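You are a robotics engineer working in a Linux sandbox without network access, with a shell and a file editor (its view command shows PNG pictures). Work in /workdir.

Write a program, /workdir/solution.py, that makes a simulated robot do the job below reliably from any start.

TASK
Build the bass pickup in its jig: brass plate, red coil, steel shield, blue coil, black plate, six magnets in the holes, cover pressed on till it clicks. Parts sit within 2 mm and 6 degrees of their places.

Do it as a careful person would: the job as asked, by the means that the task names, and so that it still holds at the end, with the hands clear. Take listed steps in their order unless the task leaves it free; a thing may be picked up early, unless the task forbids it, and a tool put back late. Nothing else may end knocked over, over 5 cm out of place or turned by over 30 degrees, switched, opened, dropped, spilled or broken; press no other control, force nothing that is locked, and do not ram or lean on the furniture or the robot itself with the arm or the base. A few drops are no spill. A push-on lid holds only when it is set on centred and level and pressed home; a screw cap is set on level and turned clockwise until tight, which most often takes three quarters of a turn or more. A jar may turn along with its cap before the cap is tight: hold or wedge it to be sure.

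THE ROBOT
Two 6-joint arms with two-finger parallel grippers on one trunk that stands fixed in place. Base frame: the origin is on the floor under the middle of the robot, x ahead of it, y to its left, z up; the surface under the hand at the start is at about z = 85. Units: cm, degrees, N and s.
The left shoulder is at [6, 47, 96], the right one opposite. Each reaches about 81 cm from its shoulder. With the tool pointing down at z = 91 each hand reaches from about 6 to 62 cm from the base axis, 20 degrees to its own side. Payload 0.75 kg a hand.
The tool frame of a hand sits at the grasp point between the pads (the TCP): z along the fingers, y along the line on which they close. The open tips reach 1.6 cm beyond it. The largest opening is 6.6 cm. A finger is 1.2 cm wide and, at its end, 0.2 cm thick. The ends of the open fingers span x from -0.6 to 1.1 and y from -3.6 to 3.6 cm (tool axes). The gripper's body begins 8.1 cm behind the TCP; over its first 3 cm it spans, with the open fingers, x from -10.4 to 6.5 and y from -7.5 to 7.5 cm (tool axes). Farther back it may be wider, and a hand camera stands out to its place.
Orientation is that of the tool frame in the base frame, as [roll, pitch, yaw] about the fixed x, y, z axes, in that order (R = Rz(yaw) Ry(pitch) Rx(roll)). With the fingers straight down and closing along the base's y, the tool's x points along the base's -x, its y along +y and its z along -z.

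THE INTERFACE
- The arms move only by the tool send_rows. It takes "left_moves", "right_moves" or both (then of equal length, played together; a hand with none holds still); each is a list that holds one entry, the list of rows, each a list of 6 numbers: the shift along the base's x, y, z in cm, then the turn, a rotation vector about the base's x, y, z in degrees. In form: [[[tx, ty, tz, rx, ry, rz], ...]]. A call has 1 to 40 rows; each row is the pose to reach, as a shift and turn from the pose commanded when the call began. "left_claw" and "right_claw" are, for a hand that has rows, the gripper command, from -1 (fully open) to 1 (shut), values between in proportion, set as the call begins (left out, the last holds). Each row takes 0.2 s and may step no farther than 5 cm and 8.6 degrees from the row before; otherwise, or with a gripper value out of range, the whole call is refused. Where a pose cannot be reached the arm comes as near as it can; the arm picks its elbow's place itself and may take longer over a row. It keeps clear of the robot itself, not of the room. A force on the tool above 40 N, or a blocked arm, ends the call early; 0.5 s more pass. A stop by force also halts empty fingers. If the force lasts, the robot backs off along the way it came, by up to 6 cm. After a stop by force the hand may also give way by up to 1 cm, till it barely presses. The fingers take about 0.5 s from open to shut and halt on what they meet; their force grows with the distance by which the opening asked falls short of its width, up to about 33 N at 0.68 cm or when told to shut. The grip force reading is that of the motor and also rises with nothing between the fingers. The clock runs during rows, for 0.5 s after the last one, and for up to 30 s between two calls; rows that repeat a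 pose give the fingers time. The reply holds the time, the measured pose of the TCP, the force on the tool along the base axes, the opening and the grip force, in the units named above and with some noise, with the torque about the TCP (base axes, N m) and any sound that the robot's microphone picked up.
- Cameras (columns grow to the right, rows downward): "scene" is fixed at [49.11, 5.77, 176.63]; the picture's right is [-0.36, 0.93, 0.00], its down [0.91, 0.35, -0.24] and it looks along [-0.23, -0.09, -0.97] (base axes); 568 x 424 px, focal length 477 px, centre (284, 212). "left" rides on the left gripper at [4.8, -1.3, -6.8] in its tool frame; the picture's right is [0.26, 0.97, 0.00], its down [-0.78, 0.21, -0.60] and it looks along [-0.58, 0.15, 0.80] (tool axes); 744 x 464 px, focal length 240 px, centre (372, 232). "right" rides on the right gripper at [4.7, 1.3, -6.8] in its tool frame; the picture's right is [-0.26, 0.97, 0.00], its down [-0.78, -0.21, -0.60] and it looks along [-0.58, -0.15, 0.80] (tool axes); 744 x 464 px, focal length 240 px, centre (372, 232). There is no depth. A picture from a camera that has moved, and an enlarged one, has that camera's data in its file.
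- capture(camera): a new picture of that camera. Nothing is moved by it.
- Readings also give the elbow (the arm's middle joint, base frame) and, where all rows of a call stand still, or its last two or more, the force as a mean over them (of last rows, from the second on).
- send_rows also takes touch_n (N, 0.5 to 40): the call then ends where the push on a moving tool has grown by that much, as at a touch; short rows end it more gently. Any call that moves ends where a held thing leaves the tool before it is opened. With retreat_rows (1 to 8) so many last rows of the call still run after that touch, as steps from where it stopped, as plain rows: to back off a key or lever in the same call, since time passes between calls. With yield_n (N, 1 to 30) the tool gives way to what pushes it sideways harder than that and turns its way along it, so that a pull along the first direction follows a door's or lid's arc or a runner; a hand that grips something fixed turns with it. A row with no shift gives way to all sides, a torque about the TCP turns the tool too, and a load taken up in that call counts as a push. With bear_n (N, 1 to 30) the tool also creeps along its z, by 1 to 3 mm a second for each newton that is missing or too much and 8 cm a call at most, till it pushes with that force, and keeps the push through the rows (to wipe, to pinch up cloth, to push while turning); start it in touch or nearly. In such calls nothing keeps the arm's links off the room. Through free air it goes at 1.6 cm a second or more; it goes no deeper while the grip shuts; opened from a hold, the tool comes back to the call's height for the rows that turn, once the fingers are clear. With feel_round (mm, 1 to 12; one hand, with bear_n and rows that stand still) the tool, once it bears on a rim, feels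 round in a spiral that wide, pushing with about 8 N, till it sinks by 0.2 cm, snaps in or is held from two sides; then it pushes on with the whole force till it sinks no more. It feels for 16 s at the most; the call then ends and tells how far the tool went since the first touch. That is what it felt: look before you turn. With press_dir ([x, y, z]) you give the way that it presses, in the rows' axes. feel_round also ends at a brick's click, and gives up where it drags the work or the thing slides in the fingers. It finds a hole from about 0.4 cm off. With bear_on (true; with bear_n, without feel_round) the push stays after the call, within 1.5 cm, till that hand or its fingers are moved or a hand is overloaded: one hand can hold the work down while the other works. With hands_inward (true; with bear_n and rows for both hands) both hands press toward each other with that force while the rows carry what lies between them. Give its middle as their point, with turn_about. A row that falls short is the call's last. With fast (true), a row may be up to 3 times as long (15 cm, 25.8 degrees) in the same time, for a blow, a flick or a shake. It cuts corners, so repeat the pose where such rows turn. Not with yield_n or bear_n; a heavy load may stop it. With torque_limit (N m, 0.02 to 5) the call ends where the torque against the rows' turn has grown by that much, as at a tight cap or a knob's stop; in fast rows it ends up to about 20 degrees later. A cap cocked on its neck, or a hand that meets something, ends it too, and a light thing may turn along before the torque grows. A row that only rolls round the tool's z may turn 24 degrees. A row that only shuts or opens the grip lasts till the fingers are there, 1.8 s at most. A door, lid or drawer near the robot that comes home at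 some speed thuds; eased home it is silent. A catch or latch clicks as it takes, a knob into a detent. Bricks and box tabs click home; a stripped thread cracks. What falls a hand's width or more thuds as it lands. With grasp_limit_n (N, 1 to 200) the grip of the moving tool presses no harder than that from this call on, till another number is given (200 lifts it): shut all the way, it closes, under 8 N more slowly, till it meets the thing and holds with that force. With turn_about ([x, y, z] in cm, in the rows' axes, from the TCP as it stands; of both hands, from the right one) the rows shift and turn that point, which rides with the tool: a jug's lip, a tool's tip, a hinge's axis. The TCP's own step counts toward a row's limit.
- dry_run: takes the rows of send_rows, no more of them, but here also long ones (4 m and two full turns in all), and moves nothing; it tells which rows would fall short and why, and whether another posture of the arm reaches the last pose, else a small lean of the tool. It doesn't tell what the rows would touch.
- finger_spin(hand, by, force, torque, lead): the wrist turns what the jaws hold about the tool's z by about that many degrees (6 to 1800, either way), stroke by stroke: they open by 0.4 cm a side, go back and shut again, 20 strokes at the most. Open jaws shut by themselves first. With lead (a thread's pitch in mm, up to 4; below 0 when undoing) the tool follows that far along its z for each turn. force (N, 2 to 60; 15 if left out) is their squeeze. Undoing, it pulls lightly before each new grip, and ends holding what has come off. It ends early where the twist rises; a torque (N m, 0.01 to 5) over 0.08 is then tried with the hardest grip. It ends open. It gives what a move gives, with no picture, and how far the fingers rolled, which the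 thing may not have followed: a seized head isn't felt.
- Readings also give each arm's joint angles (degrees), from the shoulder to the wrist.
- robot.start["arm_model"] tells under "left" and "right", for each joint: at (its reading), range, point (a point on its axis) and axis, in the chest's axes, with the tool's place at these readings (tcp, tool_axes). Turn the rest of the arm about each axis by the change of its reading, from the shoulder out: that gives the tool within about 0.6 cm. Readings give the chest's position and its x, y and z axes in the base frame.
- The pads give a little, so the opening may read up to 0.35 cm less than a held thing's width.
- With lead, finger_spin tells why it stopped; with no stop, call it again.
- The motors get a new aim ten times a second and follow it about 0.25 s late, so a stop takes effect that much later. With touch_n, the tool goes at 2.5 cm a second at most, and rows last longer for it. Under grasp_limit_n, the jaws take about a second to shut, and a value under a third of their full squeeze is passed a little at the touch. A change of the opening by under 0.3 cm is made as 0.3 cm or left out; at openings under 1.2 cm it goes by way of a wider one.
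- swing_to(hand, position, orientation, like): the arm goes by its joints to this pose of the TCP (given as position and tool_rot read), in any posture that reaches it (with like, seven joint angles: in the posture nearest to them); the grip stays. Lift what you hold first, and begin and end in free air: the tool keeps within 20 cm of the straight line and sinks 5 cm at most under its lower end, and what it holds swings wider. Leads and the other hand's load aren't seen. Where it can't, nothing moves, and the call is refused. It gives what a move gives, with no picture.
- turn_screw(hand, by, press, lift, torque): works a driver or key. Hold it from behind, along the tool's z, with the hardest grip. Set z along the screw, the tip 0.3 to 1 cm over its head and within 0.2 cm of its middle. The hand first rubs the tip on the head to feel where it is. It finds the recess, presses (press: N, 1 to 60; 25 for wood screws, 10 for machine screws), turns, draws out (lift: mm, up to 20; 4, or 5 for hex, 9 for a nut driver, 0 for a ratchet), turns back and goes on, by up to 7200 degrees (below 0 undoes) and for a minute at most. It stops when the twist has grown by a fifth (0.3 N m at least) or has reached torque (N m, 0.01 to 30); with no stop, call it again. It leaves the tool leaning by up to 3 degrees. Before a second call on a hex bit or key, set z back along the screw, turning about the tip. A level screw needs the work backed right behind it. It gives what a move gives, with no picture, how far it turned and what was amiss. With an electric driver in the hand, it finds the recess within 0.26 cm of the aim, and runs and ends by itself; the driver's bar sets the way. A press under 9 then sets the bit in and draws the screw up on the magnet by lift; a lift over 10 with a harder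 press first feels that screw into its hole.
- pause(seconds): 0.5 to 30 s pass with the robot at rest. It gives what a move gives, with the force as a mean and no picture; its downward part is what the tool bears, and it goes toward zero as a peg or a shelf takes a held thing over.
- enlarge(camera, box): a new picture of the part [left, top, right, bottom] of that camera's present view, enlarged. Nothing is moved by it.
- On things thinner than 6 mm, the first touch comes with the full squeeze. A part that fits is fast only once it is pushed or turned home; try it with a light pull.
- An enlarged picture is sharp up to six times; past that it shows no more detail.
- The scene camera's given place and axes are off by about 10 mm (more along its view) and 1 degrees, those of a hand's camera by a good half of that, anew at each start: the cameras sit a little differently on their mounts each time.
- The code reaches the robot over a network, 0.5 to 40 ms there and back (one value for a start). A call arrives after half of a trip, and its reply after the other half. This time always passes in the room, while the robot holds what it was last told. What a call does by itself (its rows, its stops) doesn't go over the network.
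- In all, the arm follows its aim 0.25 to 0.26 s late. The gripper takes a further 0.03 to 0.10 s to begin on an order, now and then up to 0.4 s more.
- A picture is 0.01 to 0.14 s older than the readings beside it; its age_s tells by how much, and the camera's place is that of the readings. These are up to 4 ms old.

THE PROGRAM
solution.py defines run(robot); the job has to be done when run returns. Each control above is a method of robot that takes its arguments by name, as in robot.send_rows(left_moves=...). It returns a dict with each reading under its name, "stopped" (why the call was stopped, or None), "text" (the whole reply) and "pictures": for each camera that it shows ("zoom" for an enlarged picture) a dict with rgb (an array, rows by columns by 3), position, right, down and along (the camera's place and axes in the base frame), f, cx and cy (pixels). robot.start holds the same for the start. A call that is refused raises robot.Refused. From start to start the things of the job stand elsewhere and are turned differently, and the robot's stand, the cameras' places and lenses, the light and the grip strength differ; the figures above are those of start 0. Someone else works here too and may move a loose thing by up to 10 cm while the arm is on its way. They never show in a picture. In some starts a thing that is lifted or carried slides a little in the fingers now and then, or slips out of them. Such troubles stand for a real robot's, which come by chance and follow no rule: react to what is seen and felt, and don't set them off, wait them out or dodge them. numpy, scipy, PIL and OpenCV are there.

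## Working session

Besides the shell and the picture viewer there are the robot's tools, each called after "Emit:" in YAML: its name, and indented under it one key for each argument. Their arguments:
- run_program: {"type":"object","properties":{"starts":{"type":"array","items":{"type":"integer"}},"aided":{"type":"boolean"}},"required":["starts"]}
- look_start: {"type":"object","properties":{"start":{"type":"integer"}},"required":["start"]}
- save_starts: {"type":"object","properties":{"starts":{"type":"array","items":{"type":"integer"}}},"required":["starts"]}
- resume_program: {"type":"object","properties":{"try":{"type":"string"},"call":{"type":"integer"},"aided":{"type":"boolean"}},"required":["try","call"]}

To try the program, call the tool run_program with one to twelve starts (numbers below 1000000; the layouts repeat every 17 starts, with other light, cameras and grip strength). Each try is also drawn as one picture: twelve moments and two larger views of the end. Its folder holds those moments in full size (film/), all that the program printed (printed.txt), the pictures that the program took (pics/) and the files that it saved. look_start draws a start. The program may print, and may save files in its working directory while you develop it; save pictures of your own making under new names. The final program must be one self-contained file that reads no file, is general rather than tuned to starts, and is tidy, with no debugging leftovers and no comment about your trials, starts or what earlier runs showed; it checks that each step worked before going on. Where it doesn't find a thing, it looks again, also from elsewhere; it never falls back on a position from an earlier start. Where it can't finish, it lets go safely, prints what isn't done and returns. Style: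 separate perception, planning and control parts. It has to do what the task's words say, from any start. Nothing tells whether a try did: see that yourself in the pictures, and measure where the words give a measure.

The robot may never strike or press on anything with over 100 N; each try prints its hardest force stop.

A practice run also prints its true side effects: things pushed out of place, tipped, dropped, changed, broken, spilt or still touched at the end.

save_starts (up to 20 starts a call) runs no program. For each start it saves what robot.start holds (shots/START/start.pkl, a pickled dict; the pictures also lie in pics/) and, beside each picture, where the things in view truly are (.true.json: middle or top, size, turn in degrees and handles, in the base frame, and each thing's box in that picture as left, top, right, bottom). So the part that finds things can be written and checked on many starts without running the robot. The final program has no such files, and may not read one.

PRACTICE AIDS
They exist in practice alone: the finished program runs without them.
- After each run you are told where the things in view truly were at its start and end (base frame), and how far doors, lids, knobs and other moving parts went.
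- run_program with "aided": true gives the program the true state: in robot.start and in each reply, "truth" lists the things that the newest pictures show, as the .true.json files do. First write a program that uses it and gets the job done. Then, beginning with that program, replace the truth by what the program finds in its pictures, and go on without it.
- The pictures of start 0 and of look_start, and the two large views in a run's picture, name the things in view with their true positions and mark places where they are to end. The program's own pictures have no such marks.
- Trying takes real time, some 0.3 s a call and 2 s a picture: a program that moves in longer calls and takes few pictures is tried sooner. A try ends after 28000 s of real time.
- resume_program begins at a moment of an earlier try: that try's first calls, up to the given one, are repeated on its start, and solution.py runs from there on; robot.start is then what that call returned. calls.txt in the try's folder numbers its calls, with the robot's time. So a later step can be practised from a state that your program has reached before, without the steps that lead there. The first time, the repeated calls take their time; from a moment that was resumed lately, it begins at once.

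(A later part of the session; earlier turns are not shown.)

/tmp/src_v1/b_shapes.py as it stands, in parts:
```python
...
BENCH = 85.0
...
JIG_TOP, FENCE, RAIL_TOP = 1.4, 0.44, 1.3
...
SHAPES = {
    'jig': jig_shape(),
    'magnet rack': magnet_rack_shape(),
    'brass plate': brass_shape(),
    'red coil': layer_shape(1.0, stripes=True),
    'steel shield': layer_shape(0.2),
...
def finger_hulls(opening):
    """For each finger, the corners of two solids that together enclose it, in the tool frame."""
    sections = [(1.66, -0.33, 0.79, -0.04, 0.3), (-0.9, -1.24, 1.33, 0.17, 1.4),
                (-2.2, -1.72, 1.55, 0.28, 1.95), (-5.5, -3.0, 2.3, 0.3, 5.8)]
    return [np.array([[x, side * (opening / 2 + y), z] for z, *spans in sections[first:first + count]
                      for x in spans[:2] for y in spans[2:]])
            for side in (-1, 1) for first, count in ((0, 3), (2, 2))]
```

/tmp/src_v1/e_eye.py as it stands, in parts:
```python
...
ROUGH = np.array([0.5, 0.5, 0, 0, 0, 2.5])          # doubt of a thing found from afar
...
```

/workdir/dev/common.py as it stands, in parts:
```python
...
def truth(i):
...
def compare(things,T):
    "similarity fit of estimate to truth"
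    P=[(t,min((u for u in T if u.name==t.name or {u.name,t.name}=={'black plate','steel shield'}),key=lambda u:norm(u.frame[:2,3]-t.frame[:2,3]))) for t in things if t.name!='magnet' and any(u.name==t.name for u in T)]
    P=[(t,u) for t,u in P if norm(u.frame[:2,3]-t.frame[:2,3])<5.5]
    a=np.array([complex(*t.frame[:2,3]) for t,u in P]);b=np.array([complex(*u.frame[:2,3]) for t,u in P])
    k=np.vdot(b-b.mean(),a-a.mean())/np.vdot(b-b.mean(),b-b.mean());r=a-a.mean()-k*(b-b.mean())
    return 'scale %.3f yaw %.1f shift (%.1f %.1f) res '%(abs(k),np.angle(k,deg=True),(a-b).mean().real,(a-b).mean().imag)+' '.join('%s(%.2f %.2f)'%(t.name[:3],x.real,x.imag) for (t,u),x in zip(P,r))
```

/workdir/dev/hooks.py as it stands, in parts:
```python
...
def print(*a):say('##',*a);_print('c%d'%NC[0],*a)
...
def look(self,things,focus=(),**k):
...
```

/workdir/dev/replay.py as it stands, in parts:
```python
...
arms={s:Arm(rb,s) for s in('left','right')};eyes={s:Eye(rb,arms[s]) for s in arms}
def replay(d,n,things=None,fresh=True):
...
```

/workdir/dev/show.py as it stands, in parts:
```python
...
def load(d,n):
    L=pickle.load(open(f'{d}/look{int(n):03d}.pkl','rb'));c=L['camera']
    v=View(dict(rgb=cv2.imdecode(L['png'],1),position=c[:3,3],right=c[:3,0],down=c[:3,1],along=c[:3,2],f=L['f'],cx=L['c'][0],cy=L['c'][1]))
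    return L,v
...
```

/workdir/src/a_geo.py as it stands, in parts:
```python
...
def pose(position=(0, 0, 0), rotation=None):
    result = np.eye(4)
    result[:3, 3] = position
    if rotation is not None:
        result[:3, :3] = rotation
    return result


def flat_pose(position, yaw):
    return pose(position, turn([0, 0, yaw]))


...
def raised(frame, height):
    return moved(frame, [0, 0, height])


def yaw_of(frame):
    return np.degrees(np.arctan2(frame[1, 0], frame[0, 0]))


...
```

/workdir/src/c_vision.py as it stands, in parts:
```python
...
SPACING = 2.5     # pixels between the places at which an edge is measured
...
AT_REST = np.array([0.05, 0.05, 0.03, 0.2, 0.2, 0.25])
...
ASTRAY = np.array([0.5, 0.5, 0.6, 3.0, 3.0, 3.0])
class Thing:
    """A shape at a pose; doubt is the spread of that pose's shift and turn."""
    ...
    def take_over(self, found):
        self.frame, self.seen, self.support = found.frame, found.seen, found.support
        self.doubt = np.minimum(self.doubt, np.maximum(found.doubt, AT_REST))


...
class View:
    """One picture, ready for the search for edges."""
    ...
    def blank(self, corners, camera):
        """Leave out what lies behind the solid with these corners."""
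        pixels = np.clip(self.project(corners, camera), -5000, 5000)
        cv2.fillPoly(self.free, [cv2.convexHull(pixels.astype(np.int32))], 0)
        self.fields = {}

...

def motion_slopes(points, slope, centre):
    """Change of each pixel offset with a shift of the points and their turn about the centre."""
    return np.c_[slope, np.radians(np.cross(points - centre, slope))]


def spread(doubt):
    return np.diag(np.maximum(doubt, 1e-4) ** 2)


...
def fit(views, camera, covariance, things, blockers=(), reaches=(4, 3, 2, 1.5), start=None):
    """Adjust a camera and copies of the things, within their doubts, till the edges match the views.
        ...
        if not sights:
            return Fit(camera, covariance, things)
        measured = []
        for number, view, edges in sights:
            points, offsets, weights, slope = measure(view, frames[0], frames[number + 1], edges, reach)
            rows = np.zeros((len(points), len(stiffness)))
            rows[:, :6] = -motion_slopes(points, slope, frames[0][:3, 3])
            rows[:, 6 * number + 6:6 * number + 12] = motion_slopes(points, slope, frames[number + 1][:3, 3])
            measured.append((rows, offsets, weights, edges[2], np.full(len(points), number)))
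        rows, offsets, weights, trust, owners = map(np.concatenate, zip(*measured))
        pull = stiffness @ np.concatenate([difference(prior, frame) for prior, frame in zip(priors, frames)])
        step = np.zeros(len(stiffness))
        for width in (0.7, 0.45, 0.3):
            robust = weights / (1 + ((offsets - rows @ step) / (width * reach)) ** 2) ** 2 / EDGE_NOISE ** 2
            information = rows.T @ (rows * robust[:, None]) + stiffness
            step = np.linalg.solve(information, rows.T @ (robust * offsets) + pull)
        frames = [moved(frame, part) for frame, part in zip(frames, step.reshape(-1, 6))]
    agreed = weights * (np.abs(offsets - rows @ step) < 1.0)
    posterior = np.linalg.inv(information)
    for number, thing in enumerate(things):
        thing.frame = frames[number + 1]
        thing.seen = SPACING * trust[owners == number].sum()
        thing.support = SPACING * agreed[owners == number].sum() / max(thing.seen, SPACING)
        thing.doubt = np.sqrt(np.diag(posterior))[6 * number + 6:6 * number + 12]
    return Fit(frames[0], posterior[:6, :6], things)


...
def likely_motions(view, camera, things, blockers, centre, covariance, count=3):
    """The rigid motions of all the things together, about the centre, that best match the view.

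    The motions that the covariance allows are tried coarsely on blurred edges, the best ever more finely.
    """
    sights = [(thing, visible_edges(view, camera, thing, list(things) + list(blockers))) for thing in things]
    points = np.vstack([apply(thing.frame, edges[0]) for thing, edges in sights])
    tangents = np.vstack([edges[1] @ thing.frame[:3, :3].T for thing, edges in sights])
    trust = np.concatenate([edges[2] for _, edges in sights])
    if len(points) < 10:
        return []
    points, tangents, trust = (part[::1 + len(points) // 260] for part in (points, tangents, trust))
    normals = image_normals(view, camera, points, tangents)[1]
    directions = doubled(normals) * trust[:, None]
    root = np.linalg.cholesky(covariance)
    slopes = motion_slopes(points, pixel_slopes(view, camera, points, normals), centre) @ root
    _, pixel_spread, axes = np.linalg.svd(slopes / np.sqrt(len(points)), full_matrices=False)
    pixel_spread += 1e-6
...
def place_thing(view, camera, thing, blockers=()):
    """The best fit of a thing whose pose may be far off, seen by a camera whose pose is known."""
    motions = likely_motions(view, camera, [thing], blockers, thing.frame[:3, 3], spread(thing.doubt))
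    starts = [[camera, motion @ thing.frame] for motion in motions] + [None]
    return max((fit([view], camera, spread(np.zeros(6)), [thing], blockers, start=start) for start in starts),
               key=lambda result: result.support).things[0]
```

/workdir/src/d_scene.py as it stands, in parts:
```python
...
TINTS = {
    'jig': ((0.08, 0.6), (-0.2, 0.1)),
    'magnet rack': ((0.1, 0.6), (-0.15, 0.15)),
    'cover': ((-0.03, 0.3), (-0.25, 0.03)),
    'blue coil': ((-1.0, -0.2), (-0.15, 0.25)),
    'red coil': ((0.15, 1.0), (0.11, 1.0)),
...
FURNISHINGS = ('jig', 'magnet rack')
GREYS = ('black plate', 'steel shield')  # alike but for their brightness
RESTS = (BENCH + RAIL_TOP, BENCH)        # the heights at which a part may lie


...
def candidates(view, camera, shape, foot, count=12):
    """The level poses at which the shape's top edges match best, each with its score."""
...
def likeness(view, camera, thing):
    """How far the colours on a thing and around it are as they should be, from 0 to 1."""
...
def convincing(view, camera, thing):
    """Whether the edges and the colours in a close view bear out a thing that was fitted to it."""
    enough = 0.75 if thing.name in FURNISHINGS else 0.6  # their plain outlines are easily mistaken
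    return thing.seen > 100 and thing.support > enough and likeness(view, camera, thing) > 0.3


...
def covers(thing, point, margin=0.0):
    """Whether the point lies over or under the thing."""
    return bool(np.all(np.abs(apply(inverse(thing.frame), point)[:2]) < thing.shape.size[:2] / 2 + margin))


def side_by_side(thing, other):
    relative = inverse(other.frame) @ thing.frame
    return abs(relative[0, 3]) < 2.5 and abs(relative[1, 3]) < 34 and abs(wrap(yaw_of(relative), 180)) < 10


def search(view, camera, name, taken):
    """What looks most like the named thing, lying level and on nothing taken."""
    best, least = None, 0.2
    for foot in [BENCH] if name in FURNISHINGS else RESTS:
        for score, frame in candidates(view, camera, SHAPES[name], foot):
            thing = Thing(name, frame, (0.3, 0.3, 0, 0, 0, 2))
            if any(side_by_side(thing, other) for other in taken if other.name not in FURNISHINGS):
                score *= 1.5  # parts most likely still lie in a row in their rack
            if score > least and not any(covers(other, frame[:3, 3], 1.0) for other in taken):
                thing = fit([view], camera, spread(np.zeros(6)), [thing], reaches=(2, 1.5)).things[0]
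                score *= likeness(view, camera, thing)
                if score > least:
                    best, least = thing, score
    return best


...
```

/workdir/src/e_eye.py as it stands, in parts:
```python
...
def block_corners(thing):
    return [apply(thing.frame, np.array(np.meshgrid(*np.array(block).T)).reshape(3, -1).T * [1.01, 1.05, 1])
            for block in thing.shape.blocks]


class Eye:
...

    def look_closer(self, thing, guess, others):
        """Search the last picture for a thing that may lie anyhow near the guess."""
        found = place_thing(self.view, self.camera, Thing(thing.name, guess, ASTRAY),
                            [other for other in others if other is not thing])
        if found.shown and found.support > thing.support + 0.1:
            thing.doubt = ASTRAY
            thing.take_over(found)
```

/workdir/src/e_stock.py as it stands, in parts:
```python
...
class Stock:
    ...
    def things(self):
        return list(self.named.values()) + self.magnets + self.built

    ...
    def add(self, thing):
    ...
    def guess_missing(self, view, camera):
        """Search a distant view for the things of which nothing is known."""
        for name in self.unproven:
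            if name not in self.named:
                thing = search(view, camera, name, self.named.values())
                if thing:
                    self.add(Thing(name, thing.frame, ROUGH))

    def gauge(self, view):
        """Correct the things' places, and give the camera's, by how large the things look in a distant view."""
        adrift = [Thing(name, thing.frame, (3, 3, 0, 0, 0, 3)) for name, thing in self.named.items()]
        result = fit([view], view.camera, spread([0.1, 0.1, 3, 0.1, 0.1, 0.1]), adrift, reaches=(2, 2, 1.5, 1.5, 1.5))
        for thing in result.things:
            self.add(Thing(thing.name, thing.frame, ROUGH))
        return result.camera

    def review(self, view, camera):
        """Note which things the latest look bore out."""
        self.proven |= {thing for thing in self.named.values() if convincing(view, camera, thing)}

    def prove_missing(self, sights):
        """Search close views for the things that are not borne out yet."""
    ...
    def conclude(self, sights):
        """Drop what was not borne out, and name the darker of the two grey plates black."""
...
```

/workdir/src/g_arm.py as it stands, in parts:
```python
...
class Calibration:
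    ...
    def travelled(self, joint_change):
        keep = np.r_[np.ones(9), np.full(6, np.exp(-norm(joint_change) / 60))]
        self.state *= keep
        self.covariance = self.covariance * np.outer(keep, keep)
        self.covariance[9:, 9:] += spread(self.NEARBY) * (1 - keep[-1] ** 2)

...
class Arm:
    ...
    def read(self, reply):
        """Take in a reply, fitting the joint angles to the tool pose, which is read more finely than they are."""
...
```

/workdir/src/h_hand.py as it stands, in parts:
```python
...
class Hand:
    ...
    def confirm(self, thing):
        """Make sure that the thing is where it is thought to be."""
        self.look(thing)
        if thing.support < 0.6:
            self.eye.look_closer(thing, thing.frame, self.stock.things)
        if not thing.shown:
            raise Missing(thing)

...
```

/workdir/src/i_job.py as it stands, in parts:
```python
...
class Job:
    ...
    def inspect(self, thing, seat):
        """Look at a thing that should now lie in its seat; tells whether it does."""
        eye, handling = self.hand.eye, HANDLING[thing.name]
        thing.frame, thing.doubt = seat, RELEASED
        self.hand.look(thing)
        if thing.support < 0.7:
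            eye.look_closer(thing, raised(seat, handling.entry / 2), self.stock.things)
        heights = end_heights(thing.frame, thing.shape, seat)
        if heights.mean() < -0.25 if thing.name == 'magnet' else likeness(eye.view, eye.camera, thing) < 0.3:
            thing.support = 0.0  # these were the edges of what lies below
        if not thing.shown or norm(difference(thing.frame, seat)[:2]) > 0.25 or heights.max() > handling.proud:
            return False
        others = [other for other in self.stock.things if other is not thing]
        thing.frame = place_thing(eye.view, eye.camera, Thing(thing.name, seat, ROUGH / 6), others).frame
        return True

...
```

View /workdir/dev/a.png

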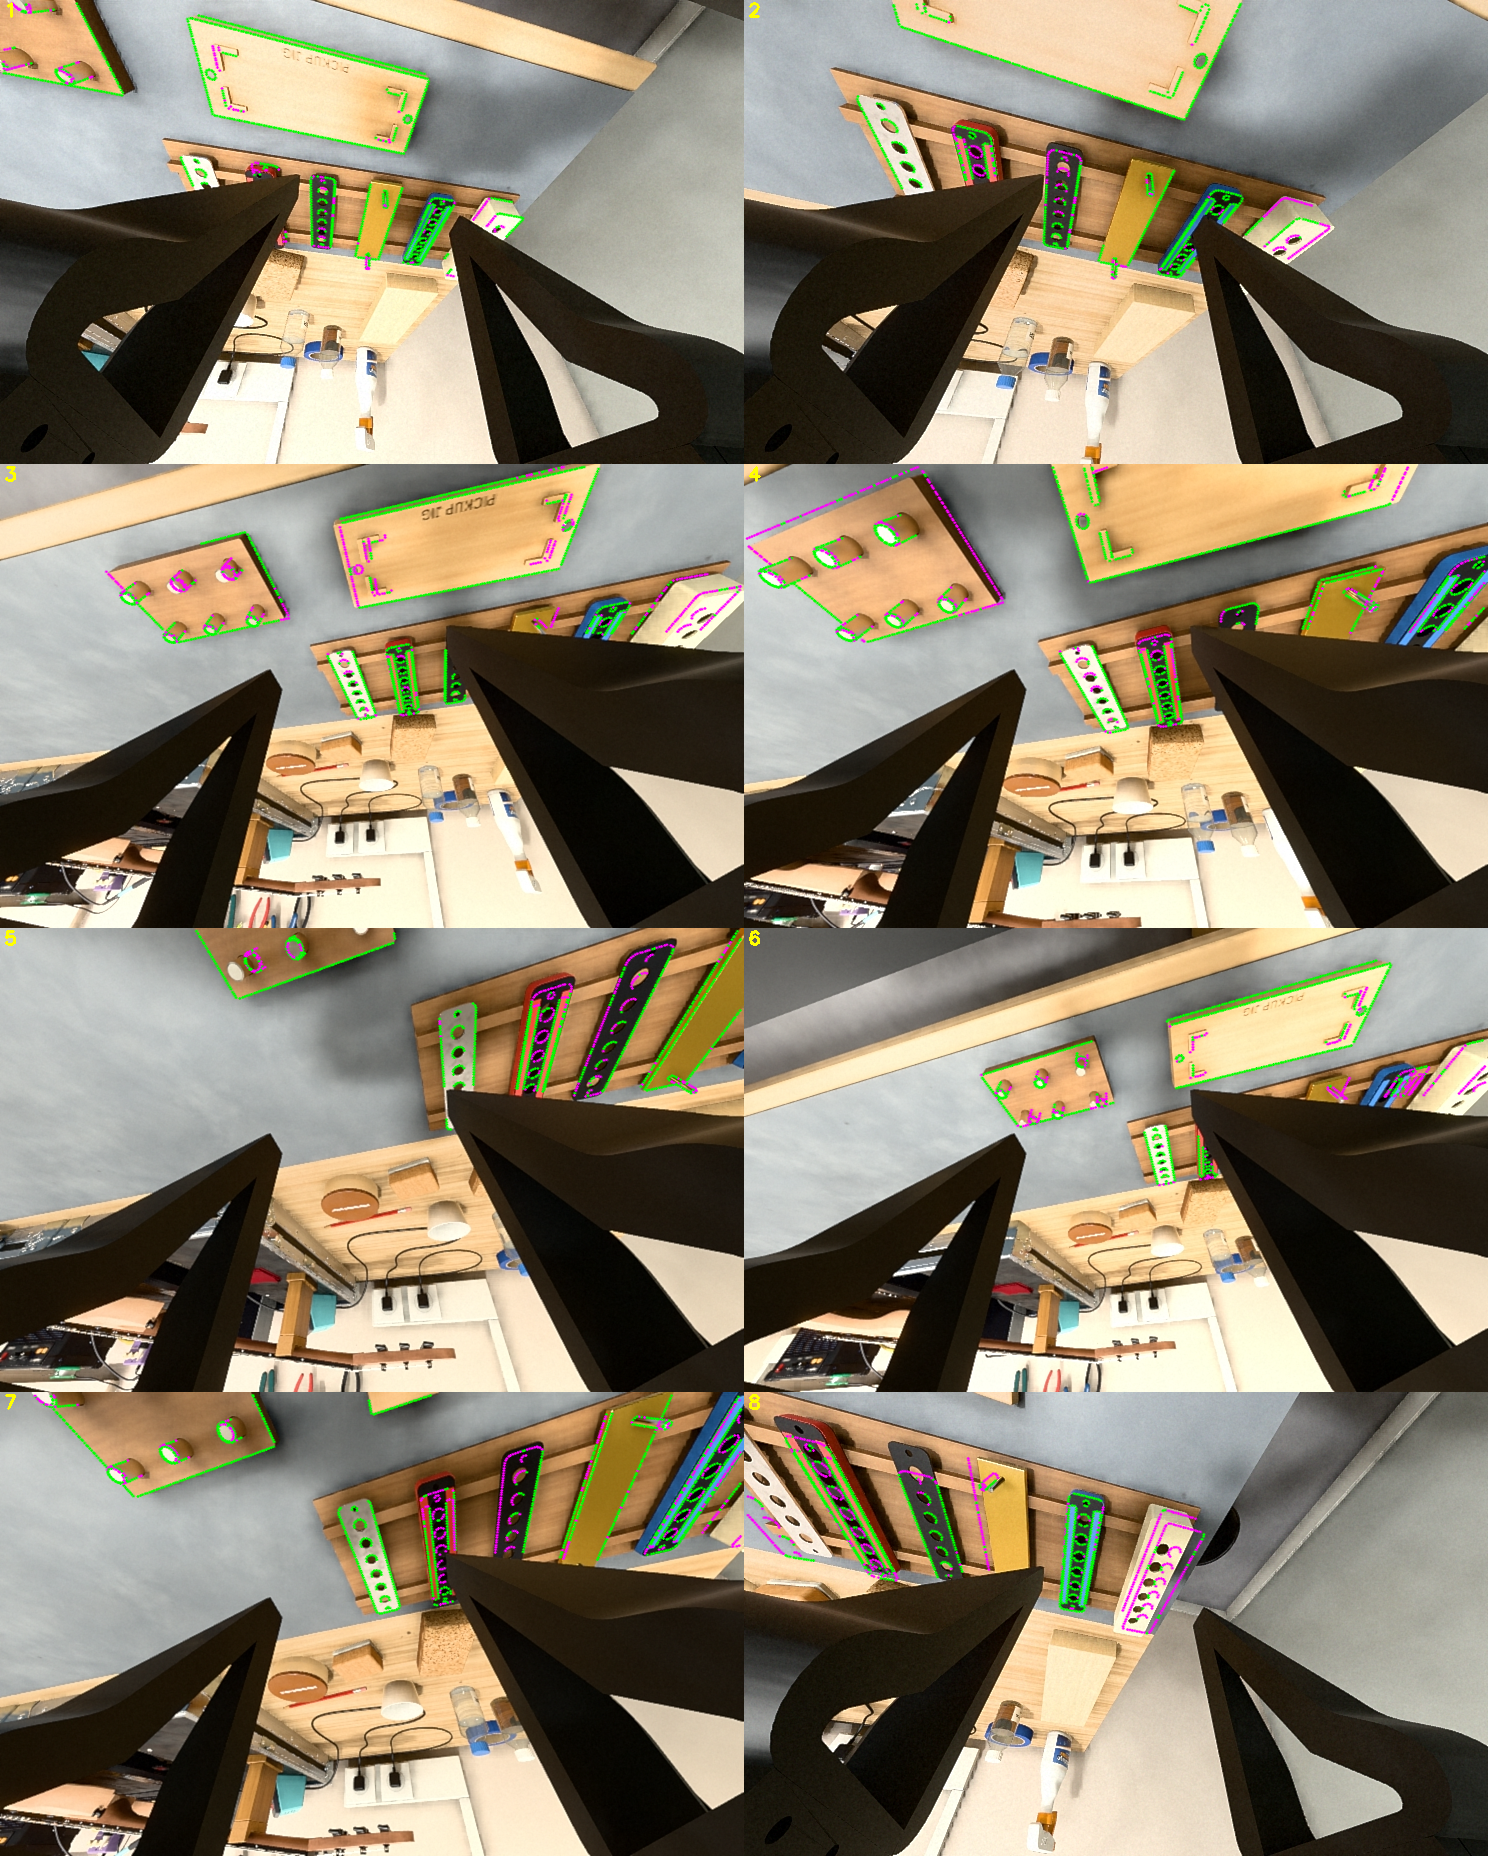

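```bash
cd /workdir && for s in 27 36 37 38 40 43 45; do echo "--- $s"; grep -E '^  stock|unproven|^##' runs/018_start$s/trace.txt | cut -c1-230 | head -14; done
```

```text
--- 27
  unproven [] views 4
  stock jig[40.7  0.1 85. ] mag[ 39.8 -19.1  85. ] cov[54.8 12.9 86.3] blu[54.4  6.3 86.3] red[ 53.5 -12.9  86.3] bra[55.1  0.6 85. ] bla[54.6 -6.7 85. ] ste[ 53.3 -19.2  86.3] [np.float64(0.31), np.float64(1.9)]
## Trying again, as the brass plate does not go into its place.
## Trying again, as the fingers do not get down beside the brass plate.
## Trying again, as the brass plate does not go into its place.
## Trying again, as the fingers do not get down beside the black plate.
## Trying again, as the black plate is not where it was.
  unproven [] views 4
  stock jig[40.7  0.1 85. ] mag[ 39.8 -19.1  85. ] cov[54.8 12.8 86.3] bla[54.1 -6.7 86.3] [np.float64(0.4)]
## The pickup is built.
--- 36
  unproven [] views 4
  stock jig[30.1  2.5 85. ] mag[ 29.  -14.8  85. ] cov[42.1 17.6 86.3] blu[42.1 11.  86.3] red[42.4 -8.2 86.3] bra[42.2  4.6 86.3] bla[42.3 -2.  86.3] ste[ 42.5 -14.5  86.3] [np.float64(0.36), np.float64(1.9)]
## The pickup is built.
--- 37
  unproven [] views 4
  stock jig[35.6  9.5 85. ] mag[ 36.1 -13.   85. ] cov[48.2 19.6 86.3] blu[48.3 13.  86.3] red[48.8 -6.2 86.3] bra[49.4  7.1 85. ] bla[48.4 -0.1 85. ] ste[ 49.8 -13.1  85. ] [np.float64(0.49), np.float64(1.73)]
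## Trying again, as the brass plate is not where it was.
  unproven [] views 4
  stock jig[35.6  9.6 85. ] mag[ 36.1 -12.9  85. ] cov[48.2 19.6 86.3] blu[48.3 13.  86.3] red[48.8 -6.1 86.3] bla[49.9  0.1 85. ] ste[ 50.5 -13.3  85. ] bra[49.3  7.3 85. ] [np.float64(0.45), np.float64(1.74)]
## The pickup is built.
--- 38
  unproven [] views 4
  stock jig[35.4 -2.4 85. ] mag[ 33.4 -25.   85. ] cov[49.2 17.7 86.3] blu[48.8 11.  86.3] red[48.5 -8.3 85. ] bra[49.4  5.5 85. ] bla[48.9 -1.7 85. ] ste[ 47.4 -14.4  86.3] [np.float64(0.49), np.float64(1.99)]
## Trying again, as the brass plate does not go into its place.
## Trying again, as the blue coil does not go into its place.
## Trying again, as the black plate is not where it was.
  unproven [] views 4
  stock jig[35.6 -2.  85. ] mag[ 33.5 -24.7  85. ] cov[49.5 17.8 86.3] bla[48.3 -1.8 86.3] [np.float64(0.51)]
## Trying again, as the black plate does not go into its place.
## The pickup is built.
--- 40
  unproven [] views 4
  stock jig[34.2  0.1 85. ] mag[ 34.  -17.3  85. ] cov[47.3 14.7 86.3] blu[47.1  8.1 86.3] red[ 46.6 -11.1  86.3] bla[48.1 -4.7 85. ] ste[ 46.5 -17.3  86.3] bra[47.   1.7 86.3] [np.float64(0.44), np.float64(1.76)]
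## Trying again, as the brass plate does not go into its place.
## Trying again, as the steel shield does not go into its place.
## Trying again, as the left hand was stopped: stopped in row 6 (left hand): the held thing left the tool; the commanded pose is now the measured one.
  unproven [] views 4
  stock jig[34.2  0.2 85. ] mag[ 34.  -17.3  85. ] cov[47.3 14.8 86.3] bla[46.4 -4.9 85. ] blu[43.   8.2 86.3] [np.float64(0.52)]
## The pickup is built.
--- 43
  unproven [] views 7
  stock jig[36.9  7.7 85. ] mag[ 36.5 -10.9  85. ] cov[50.9 20.8 85. ] blu[50.6 13.9 85. ] red[50.4 -5.8 85. ] bra[50.5  7.2 85. ] bla[50.4  0.5 85. ] ste[ 50.3 -12.1  85. ] [np.float64(0.36), np.float64(1.72)]
## Trying again, as the red coil did not settle in its place.
## Trying again, as the red coil is not where it was.
  unproven [] views 4
  stock jig[36.8  7.7 85. ] mag[ 36.5 -11.4  85. ] cov[50.7 20.2 85. ] blu[51.  14.3 85. ] bla[51.1  0.4 85. ] ste[ 49.  -12.8  85. ] red[41.8  7.3 85. ] [np.float64(0.4), np.float64(1.73)]
## Trying again, as the fingers do not get down beside the red coil.
## Trying again, as the fingers do not get down beside the red coil.
## Trying again, as the fingers do not get down beside the red coil.
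## Trying again, as the fingers do not get down beside the red coil.
## Trying again, as the fingers do not get down beside the red coil.
## Trying again, as the fingers do not get down beside the red coil.
## Giving up, as 8 attempts at one step failed. Not done: red coil, steel shield, blue coil, black plate, magnet, magnet, magnet, magnet, magnet, magnet, cover, pressing the cover home.
--- 45
  unproven [] views 4
  stock jig[29.1  7.6 85. ] mag[ 28.2 -10.   85. ] cov[42.2 21.8 85. ] blu[42.3 15.1 85. ] red[42.  -4.6 86.3] bra[41.6  7.8 86.3] bla[41.7  1.6 86.3] ste[ 42.3 -10.8  86.3] [np.float64(0.37), np.float64(1.84)]
## Trying again, as the blue coil does not go into its place.
## Trying again, as the blue coil does not go into its place.
## Trying again, as the blue coil does not go into its place.
## Trying again, as the blue coil does not go into its place.
## Trying again, as the blue coil does not go into its place.
## Trying again, as the magnet did not settle in its place.
## Trying again, as the magnet is not where it was.
## Trying again, as the magnet is not where it was.
## Trying again, as the magnet is not where it was.
## Trying again, as the magnet is not where it was.
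## Trying again, as the magnet and its place cannot be made out.
## Trying again, as the magnet is not where it was.
```

```bash
cd /workdir && cp -r src src_bak18 && python - <<'E'
import re
p='src/c_vision.py';s=open(p).read()
s=s.replace('''def motion_slopes(points, slope, centre):''','''def say_shares(tangents, trust):
    """Each edge's say in judging a match; the few crosswise ones alone show a lengthwise shift."""
    across, along = (trust * tangents[:, axis] ** 2 for axis in (1, 0))
    return trust + across * np.clip(along.sum() / (across.sum() + 4) - 1, 0, 4)


def motion_slopes(points, slope, centre):''')
s=s.replace('''measured.append((rows, offsets, weights, edges[2], np.full(len(points), number)))
        rows, offsets, weights, trust, owners = map(np.concatenate, zip(*measured))''','''measured.append((rows, offsets, weights, edges[2], say_shares(*edges[1:]), np.full(len(points), number)))
        rows, offsets, weights, trust, say, owners = map(np.concatenate, zip(*measured))''')
s=s.replace('''    agreed = weights * (np.abs(offsets - rows @ step) < 1.0)''','''    agreed = say * weights / trust * (np.abs(offsets - rows @ step) < 1.0)''')
s=s.replace('''        thing.support = SPACING * agreed[owners == number].sum() / max(thing.seen, SPACING)''','''        thing.support = agreed[owners == number].sum() / max(say[owners == number].sum(), 1.0)''')
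s=s.replace('''    trust = np.concatenate([edges[2] for _, edges in sights])
    if len(points) < 10:''','''    trust = np.concatenate([say_shares(*edges[1:]) for _, edges in sights])
    if len(points) < 10:''')
s=s.replace('say_shares','voting_weights').replace('''"""Each edge's say in judging a match; the few''','''"""The edges' weights in judging a match; the few''').replace(' say,',' votes,').replace('= say *','= votes *').replace('max(say[','max(votes[')
open(p,'w').write(s)
E
cat > dev/an20.py <<'E'
exec(open('dev/show.py').read())
np.set_printoptions(precision=2,suppress=True,linewidth=220)
import collections
new=voting_weights
R=collections.defaultdict(list)
for d in ['017_start14','017_start18','017_start8','018_start36']:
    for f in sorted(glob.glob('runs/%s/look*.pkl'%d))[::2]:
        L,v=load('runs/'+d,f[-7:-4]);cam=L['tool']@L['mount']
        for h in finger_hulls(L['opening']):v.blank(h,L['mount'])
        W=[Thing(a,f,AT_REST) for a,f in L['post']]
        def ev(t,key,others):
            out=[]
            for vw in (lambda a,b:b,new):
                globals()['voting_weights']=vw
                a=fit([v],cam,spread(np.zeros(6)),[t],others,reaches=(2,1.5)).things[0]
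                b=max(fit([v],cam,spread(np.zeros(6)),[Thing(t.name,t.frame@pose([x,0,0]),AT_REST*2)],others,reaches=(3,2,1.5)).things[0].support for x in(-1.7,-1,1,1.7))
                out+=[a.support,b]
            if a.seen>150:R[key].append(out)
        if L['held']:
            h=Thing(L['held'][0],L['tool']@L['postheld'],AT_REST);ev(h,'held '+h.name,[])
            for c in block_corners(h):v.blank(c,cam)
        for t,l,s in zip(W,L['loose'],L['sup']):
            if s[0]>150 and t.name!='magnet':ev(t,('loose ' if l else 'built ')+t.name+(' H' if L['held'] and t.name=='jig' else ''),[o for o in W if o is not t])
for k in sorted(R):
    a=np.array(R[k]);print('%-22s n=%3d'%(k,len(a)),' | '.join('%s'%np.percentile(a[:,i],[5,50] if i%2==0 else [50,95]) for i in range(4)),'gap',np.percentile(a[:,0]-a[:,1],[5,50]),np.percentile(a[:,2]-a[:,3],[5,50]))
E
time python dev/an20.py
```

```text
built black plate      n= 62 [0.58 0.86] | [0.7  0.86] | [0.58 0.84] | [0.59 0.78] gap [-0.02  0.13] [0.03 0.23]
built blue coil        n=  8 [0.78 0.84] | [0.73 0.87] | [0.74 0.8 ] | [0.73 0.83] gap [-0.09  0.16] [-0.07  0.15]
built brass plate      n= 55 [0.6  0.81] | [0.71 0.98] | [0.59 0.82] | [0.65 0.92] gap [-0.21  0.07] [-0.19  0.14]
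built cover            n=  3 [0.9  0.92] | [0.82 0.85] | [0.87 0.89] | [0.77 0.83] gap [0.07 0.11] [0.06 0.14]
built jig              n= 11 [0.89 0.95] | [0.89 0.96] | [0.85 0.93] | [0.77 0.94] gap [-0.    0.06] [0.01 0.18]
built jig H            n= 16 [0.93 0.97] | [0.9  0.97] | [0.89 0.94] | [0.82 0.95] gap [0.01 0.07] [-0.01  0.13]
built red coil         n= 10 [0.77 0.87] | [0.56 0.61] | [0.82 0.89] | [0.57 0.62] gap [0.2  0.31] [0.22 0.34]
built steel shield     n=  1 [0.89 0.89] | [0.91 0.91] | [0.87 0.87] | [0.91 0.91] gap [-0.02 -0.02] [-0.03 -0.03]
held black plate       n= 16 [0.8  0.85] | [0.54 0.67] | [0.8  0.85] | [0.54 0.62] gap [0.19 0.31] [0.22 0.31]
held blue coil         n=  7 [0.8  0.89] | [0.71 0.79] | [0.81 0.89] | [0.67 0.74] gap [0.14 0.15] [0.17 0.21]
held brass plate       n= 10 [0.61 0.66] | [0.36 0.38] | [0.6  0.65] | [0.33 0.35] gap [0.25 0.32] [0.25 0.32]
held cover             n=  8 [0.83 0.95] | [0.67 0.7 ] | [0.83 0.96] | [0.61 0.67] gap [0.14 0.29] [0.18 0.36]
held red coil          n=  7 [0.86 0.91] | [0.69 0.74] | [0.83 0.91] | [0.62 0.66] gap [0.18 0.21] [0.19 0.28]
held steel shield      n= 18 [0.78 0.89] | [0.64 0.77] | [0.78 0.89] | [0.63 0.74] gap [0.1  0.23] [0.1  0.23]
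loose black plate      n= 65 [0.77 0.94] | [0.76 0.89] | [0.81 0.94] | [0.75 0.89] gap [-0.    0.17] [-0.01  0.2 ]
loose blue coil        n= 38 [0.76 0.88] | [0.74 0.86] | [0.79 0.88] | [0.68 0.79] gap [0.05 0.14] [0.12 0.21]
loose brass plate      n= 10 [0.66 0.8 ] | [0.4  0.56] | [0.65 0.8 ] | [0.36 0.49] gap [0.23 0.39] [0.26 0.41]
loose cover            n= 40 [0.8  0.92] | [0.69 0.91] | [0.8  0.92] | [0.64 0.9 ] gap [0.01 0.2 ] [0.04 0.27]
loose jig              n= 26 [0.65 0.94] | [0.76 0.96] | [0.64 0.92] | [0.57 0.93] gap [-0.02  0.17] [-0.05  0.31]
loose jig H            n= 92 [0.81 0.93] | [0.84 0.99] | [0.76 0.92] | [0.72 0.97] gap [-0.02  0.06] [-0.05  0.14]
loose magnet rack      n= 41 [0.91 0.96] | [0.69 0.87] | [0.91 0.96] | [0.52 0.79] gap [0.09 0.29] [0.17 0.43]
loose red coil         n= 16 [0.74 0.87] | [0.71 0.86] | [0.77 0.89] | [0.66 0.88] gap [0.03 0.14] [0.03 0.21]
loose steel shield     n= 16 [0.89 0.94] | [0.76 0.83] | [0.9  0.93] | [0.73 0.81] gap [0.1  0.17] [0.13 0.21]
real	1m11.432s
user	1m10.281s
sys	0m1.022s
```

```bash
cd /workdir && python - <<'E'
p='src/d_scene.py';s=open(p).read()
a=s.index('def search(view');
s=s[:a]+'''def rests_of(name):
    """The heights at which a thing may lie, the likeliest first."""
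    return (BENCH,) if name in FURNISHINGS else (BENCH + RAIL_TOP, BENCH)


def search(view, camera, name, foot, taken):
    """What looks most like the named thing, lying level at that height and on nothing taken."""
    best, least = None, 0.2
    for score, frame in candidates(view, camera, SHAPES[name], foot):
        thing = Thing(name, frame, (0.3, 0.3, 0, 0, 0, 2))
        if any(side_by_side(thing, other) for other in taken if other.name not in FURNISHINGS):
            score *= 1.5  # parts most likely still lie in a row in their rack
        if score > least and not any(covers(other, frame[:3, 3], 1.0) for other in taken):
            thing = fit([view], camera, spread(np.zeros(6)), [thing], reaches=(2, 1.5)).things[0]
            score *= likeness(view, camera, thing)
            if score > least:
                best, least = thing, score
    return best


def search_nearby(view, camera, name, frames, others):
    """The best fit of a thing near any of the frames; the first of them, and lying level, is the likeliest."""
    best = None
    for doubt in [ROUGH] + [ASTRAY] * (name not in FURNISHINGS):
        for frame in frames:
            found = place_thing(view, camera, Thing(name, frame, doubt), others)
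            found.doubt = doubt
            if best is None or found.shown and found.support > best.support + 0.08 and found.frame[2, 3] > BENCH - 0.2:
                best = found
    return best


def search_closely(view, camera, name, known):
    """The named thing, if a close view leaves no doubt of it."""
    guesses = [search(view, camera, name, foot, known) for foot in rests_of(name)]
    best = search_nearby(view, camera, name, [guess.frame for guess in guesses if guess], known)
    return best if best and convincing(view, camera, best) and (best.doubt is ROUGH or best.support > 0.7) else None
'''
s=s.replace("RESTS = (BENCH + RAIL_TOP, BENCH)        # the heights at which a part may lie\n","")
open(p,'w').write(s)
p='src/e_stock.py';s=open(p).read()
s=s.replace("search(view, camera, name, self.named.values())","search(view, camera, name, rests_of(name)[0], self.named.values())")
open(p,'w').write(s)
p='src/e_eye.py';s=open(p).read()
a=s.index('    def look_closer')
s=s[:a]+'''    def look_closer(self, thing, guesses, others):
        """Search the last picture for a thing that may lie anyhow near one of the guesses."""
        others = [other for other in others if other is not thing]
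        found = search_nearby(self.view, self.camera, thing.name, guesses, others)
        if found.shown and found.support > thing.support + 0.1:
            thing.doubt = found.doubt
            thing.take_over(found)
'''
open(p,'w').write(s)
p='src/h_hand.py';s=open(p).read()
s=s.replace('''        if thing.support < 0.6:
            self.eye.look_closer(thing, thing.frame, self.stock.things)
''','''        if thing.support < 0.75:
            rests = () if thing.name == 'magnet' else rests_of(thing.name)
            others = [flat_pose([*thing.frame[:2, 3], rest], yaw_of(thing.frame)) for rest in rests
                      if abs(rest - thing.frame[2, 3]) > 0.2]
            self.eye.look_closer(thing, [thing.frame] + others, self.stock.things)
''')
open(p,'w').write(s)
p='src/i_job.py';s=open(p).read()
s=s.replace("eye.look_closer(thing, raised(seat, handling.entry / 2), self.stock.things)","eye.look_closer(thing, [raised(seat, handling.entry / 2)], self.stock.things)")
open(p,'w').write(s)
E
cat dev/t15.py; ls dev; cat dev/build.sh
```

```text
# offline survey with saved looks, optionally with things removed from the stock
exec(open('dev/replay.py').read().split("if __name__")[0])
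for d in sys.argv[1:]:
    things=None;done=set();sights=[];T=truth(int(d.split('start')[1])%17)
    import io,contextlib
    for n in range(1,5):
        with contextlib.redirect_stdout(io.StringIO()):things,e=replay(d,n)
        sights.append((e.view,e.camera))
    S=Stock();t0=time.time();log=[]
    S.prove_missing(sights)
    S.conclude(sights)
    print(d[-7:],log,S.unproven,'%.0fs'%(time.time()-t0),compare(list(S.named.values()),T),['%.0f %.2f'%(S.named[n].frame[1,3],brightness(sights,S.named[n])) for n in GREYS if n in S.named],[t.name for t in S.named.values() if t.doubt[2]>0],'jig',difference(S.named['jig'].frame,things[0].frame)[:3])
G.json
T10.pkl
a.png
an1.py
an10.py
an12.py
an13.py
an14.py
an15.py
an16.py
an17.py
an18.py
an2.py
an20.py
an3.py
an4.py
an5.py
b.png
ba.pkl
ba.py
build.sh
c.png
cams.pkl
common.py
ctl0.py
exp10.py
exp11.py
exp8.py
exp9.py
exp_head.py
fing.py
hooks.py
kin.py
ls5.py
m0.pkl
mont.py
only.py
pic.py
plot.py
rect.py
replay.py
sheet0.png
sheet1.png
show.py
t1.py
t10.py
t11.py
t12.py
t13.py
t14.py
t15.py
t16.py
t2.py
t3.py
t4.py
t5.py
t6.py
t7.py
t8.py
t9.py
tr.py
v1.py
#!/bin/bash
# usage: dev/build.sh [extra files appended]
cd /workdir; cat src/*.py "$@" > solution.py; python -m py_compile solution.py && wc -l solution.py
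```

```bash
cd /workdir && ls runs/018_start41/pics | head -12; cat runs/018_start41/pics/*scene*.json | head -c 900; echo; ls runs/018_start41/pics | wc -l; du -sh runs; df -h /workdir | tail -1
```

```text
000_left.json
000_left.png
000_right.json
000_right.png
000_scene.json
000_scene.png
002_left.json
002_left.png
004_left.json
004_left.png
007_left.json
007_left.png
{"position": [44.69, -13.46, 175.37], "right": [0.6618, 0.7497, 0.0], "down": [0.7087, -0.6256, -0.3261], "along": [-0.2444, 0.2158, -0.9454], "f": 556.9, "cx": 284.0, "cy": 212.0, "age_s": 0.045}{"position": [44.69, -13.46, 175.37], "right": [0.6618, 0.7497, 0.0], "down": [0.7087, -0.6256, -0.3261], "along": [-0.2444, 0.2158, -0.9454], "f": 556.9, "cx": 284.0, "cy": 212.0, "age_s": 0.025}
206
2.0G	runs
/dev/vda        252G  3.5G   78G   5% /
```

```bash
cd /workdir && cat > dev/t20.py <<'E'
# offline survey: scene picture + saved survey looks
exec(open('dev/replay.py').read().split("if __name__")[0])
import io,contextlib,re
from PIL import Image
for d in sys.argv[1:]:
    f=sorted(glob.glob(d+'/pics/*scene.png'))[1];J=json.load(open(f[:-3]+'json'));J['rgb']=np.array(Image.open(f).convert('RGB'))
    scene=View(J);S=Stock();T=truth(int(d.split('start')[1])%17);t0=time.time()
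    S.guess_missing(scene,scene.camera);S.gauge(scene);miss=[n for n in TINTS if n not in S.named]
    N=int(re.search(r'views (\d+)',open(d+'/trace.txt').read()).group(1));sights=[];done=set();searched=0;log=[]
    for n in range(1,N+1):
        L,v=load(d,n);a=arms[L['side']];e=eyes[L['side']]
        if L['side'] not in done:a.calibration.state=L['state'].copy();a.calibration.covariance=L['cov'].copy();done.add(L['side'])
        else:a.calibration.travelled(L['q']-a.joints)
        a.joints=L['q'];a.opening=L['opening'];e.mount=L['mount'];e.held=None
        def cap():e.view=v;return v
        e.capture=cap
        if e.look(S.things):sights.append((e.view,e.camera));S.review(*sights[-1])
        log.append(' '.join('%s%d'%(t.name[:2],100*t.support) for t in S.named.values() if t.seen>100 and t.support<.7))
        if n>=4:
            u=S.unproven;S.prove_missing(sights[searched:]);searched=len(sights)
            if not S.unproven:break
    S.conclude(sights)
    print(d[-7:],'n',n,'miss',miss,u,S.unproven,'%.0fs'%(time.time()-t0),compare(list(S.named.values()),T),[t.name for t in S.named.values() if t.frame[2,3]<86 and t.name not in FURNISHINGS],log)
E
time python dev/t20.py runs/018_start* runs/017_start*
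```

```text
start27 n 4 miss [] ['steel shield'] [] 18s scale 1.002 yaw 0.1 shift (1.1 1.2) res mag(-0.01 -0.02) cov(0.04 0.01) blu(-0.01 -0.01) red(-0.03 0.02) bra(-0.01 -0.03) bla(-0.03 0.01) ste(0.04 0.02) [] ['', '', 'br59', '']
start36 n 4 miss [] [] [] 11s scale 1.003 yaw 0.5 shift (0.6 -1.4) res mag(-0.02 0.02) cov(0.02 0.01) blu(0.03 0.00) red(-0.00 -0.00) bra(-0.07 -0.04) bla(-0.03 -0.00) ste(0.07 0.00) [] ['', '', '', '']
start37 n 4 miss [] [] [] 10s scale 1.001 yaw 0.9 shift (1.1 0.7) res mag(0.00 0.05) cov(0.00 0.02) blu(-0.02 -0.00) red(-0.05 0.01) bra(0.03 -0.03) bla(-0.03 -0.01) ste(0.07 -0.04) [] ['', '', '', '']
start38 n 4 miss [] ['cover'] [] 19s scale 1.005 yaw -1.7 shift (0.9 -1.5) res mag(0.03 0.07) cov(-0.01 0.05) blu(0.01 0.04) red(-0.01 -0.05) bra(-0.03 0.00) bla(0.01 -0.08) ste(0.00 -0.03) [] ['br69', 'br68', '', '']
start40 n 4 miss ['brass plate'] ['brass plate'] [] 19s scale 1.002 yaw -0.4 shift (-0.4 1.1) res mag(0.01 0.04) cov(0.04 0.01) blu(-0.04 0.01) red(-0.01 -0.02) bla(0.01 -0.02) ste(0.03 -0.01) bra(-0.04 -0.01) [] ['', '', '', '']
start41 n 4 miss [] [] [] 10s scale 1.001 yaw -0.8 shift (-1.5 -0.1) res mag(-0.02 0.04) cov(-0.03 0.02) blu(-0.01 0.01) red(0.03 -0.02) bra(0.02 -0.02) bla(0.00 -0.02) ste(0.01 -0.01) [] ['br68', '', '', '']
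start43 n 4 miss [] [] [] 10s scale 1.001 yaw 0.6 shift (2.5 -0.7) res mag(0.02 0.04) cov(0.01 0.02) blu(-0.00 0.01) red(-0.03 0.00) bra(-0.02 -0.04) bla(-0.03 -0.00) ste(0.04 -0.03) [] ['', '', '', '']
start45 n 4 miss [] [] [] 12s scale 1.002 yaw -0.6 shift (-0.4 -1.5) res mag(0.03 0.01) cov(0.02 0.01) blu(-0.00 0.00) red(-0.04 0.01) bra(-0.03 -0.01) bla(-0.01 0.01) ste(0.02 -0.04) [] ['', '', '', '']Traceback (most recent call last):
  File "/workdir/dev/t20.py", line 9, in <module>
    N=int(re.search(r'views (\d+)',open(d+'/trace.txt').read()).group(1));sights=[];done=set();searched=0;log=[]
          ^^^^^^^^^^^^^^^^^^^^^^^^^^^^^^^^^^^^^^^^^^^^^^^^^^^^^^^^^^^
AttributeError: 'NoneType' object has no attribute 'group'

real	1m56.276s
user	2m18.725s
sys	0m1.107s
```

```bash
cd /workdir && grep -nE '^(==|=>|##)' runs/018_start45/trace.txt | sed 's/  */ /g' | awk '/=> enter/{printf "%s ", $0; next}{print}' | cut -c1-260 | head -60
```

```text
2:== survey c12 t=11
9:== take brass plate left tilt 0 c23 t=46
18:== insert c33 t=64
26:=> enter [-0.03 0.05]  30:=> inspect True [-0.04 0.09 -0. -0. 0. 0.12]
31:== take red coil right tilt 10 c54 t=99
39:== insert c64 t=115
47:=> enter [0.79 0.66]  55:=> enter [-0.11 -0.15]  58:=> inspect True [ 0.07 0.03 0. -0. -0. 0.22]
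59:== take steel shield right tilt 12 c93 t=149
67:== insert c104 t=164
75:=> enter [-0.06 -0.15]  78:=> inspect False [ 0.05 -0. 0.21 0.36 -0.27 -0.08]
80:=> inspect True [ 0.06 0.09 0. 0. -0. -0.09]
81:== take blue coil left tilt 0 c129 t=197
90:== insert c139 t=213
98:=> enter [0.7 0.44]  106:=> enter [0.64 0.39]  114:=> enter [0.71 0.3 ]  122:=> enter [0.71 0.4 ]  130:=> enter [0.69 0.39]  138:=> enter [0.72 0.44]  139:## Trying again, as the blue coil does not go into its place.
140:== put_back c217 t=295
144:== take blue coil left tilt 0 c231 t=313
152:== insert c242 t=326
160:=> enter [0.69 0.35]  168:=> enter [0.7 0.46]  176:=> enter [0.73 0.45]  184:=> enter [0.74 0.44]  192:=> enter [0.72 0.45]  200:=> enter [0.84 0.51]  201:## Trying again, as the blue coil does not go into its place.
202:== put_back c309 t=398
206:== take blue coil left tilt 0 c329 t=422
214:== insert c340 t=435
222:=> enter [0.67 0.34]  230:=> enter [-0.26 0.41]  238:=> enter [0.82 0.34]  246:=> enter [ 0.78 -0.69]  254:=> enter [0.67 0.28]  262:=> enter [0.7 0.15]  263:## Trying again, as the blue coil does not go into its place.
264:== put_back c426 t=523
268:== take blue coil left tilt 0 c435 t=537
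276:== insert c445 t=549
284:=> enter [0.71 0.11]  292:=> enter [0.68 0.17]  300:=> enter [0.7 0.04]  308:=> enter [0.65 0.09]  316:=> enter [0.69 0.08]  324:=> enter [0.65 0.1 ]  325:## Trying again, as the blue coil does not go into its place.
326:== put_back c521 t=631
330:== take blue coil left tilt 0 c540 t=654
338:== insert c552 t=668
346:=> enter [0.75 0.17]  354:=> enter [0.75 0.24]  362:=> enter [0.78 0.09]  370:=> enter [0.77 0.3 ]  378:=> enter [ 0.59 -0.12]  386:=> enter [ 0.25 -0.14]  387:## Trying again, as the blue coil does not go into its place.
388:== put_back c627 t=747
392:== take blue coil left tilt 0 c640 t=765
400:== insert c652 t=779
408:=> enter [0.88 0.12]  416:=> enter [0.83 0.26]  424:=> enter [ 0.03 -0.09]  427:=> inspect True [-0.13 -0.02 -0. -0. 0. 0.09]
428:== take black plate left tilt 4 c694 t=826
436:== insert c703 t=840
444:=> enter [0.1 0.06]  447:=> inspect True [-0.02 -0.01 -0. -0. 0. -0.13]
448:== take magnet left tilt 10 c730 t=873
456:== insert c742 t=887
464:=> enter [-0.18 -0.19]  468:=> inspect False [ 0.12 0.29 1.16 -0.92 0.76 -0.02]
471:=> inspect True [-0.03 -0.09 0. 0. -0. -0. ]
472:== take magnet left tilt 10 c766 t=913
481:== insert c777 t=929
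489:=> enter [-0.17 -0.16]  493:=> inspect False [ 0.1 -0.09 1.17 -1.42 1.78 -0.07]
496:=> inspect False [ 0.11 0.14 1.11 -0.19 0.35 -0. ]
497:== press c798 t=952
504:=> inspect False [ 0.05 -0.15 1.4 0.08 0.32 -0.02]
505:## Trying again, as the magnet did not settle in its place.
506:== take magnet left tilt 10 c807 t=969
514:== insert c818 t=982
522:=> enter [-0.19 -0.19]  526:=> inspect False [ 0.06 0.11 1.15 -1.03 0.15 -0.01]
529:=> inspect False [-0.2 -0.03 1.27 -0.15 -0.23 -0. ]
530:== press c835 t=1001
537:=> inspect False [0. 0. 0. 0. 0. 0.]
538:## Trying again, as the magnet is not where it was.
539:== take magnet left tilt 12 c845 t=1017
542:## Trying again, as the magnet is not where it was.
543:== take magnet left tilt 14 c847 t=1020
551:== insert c858 t=1034
559:=> enter [-0.04 -0.03]  563:=> inspect False [0. 0. 0. 0. 0. 0.]
```

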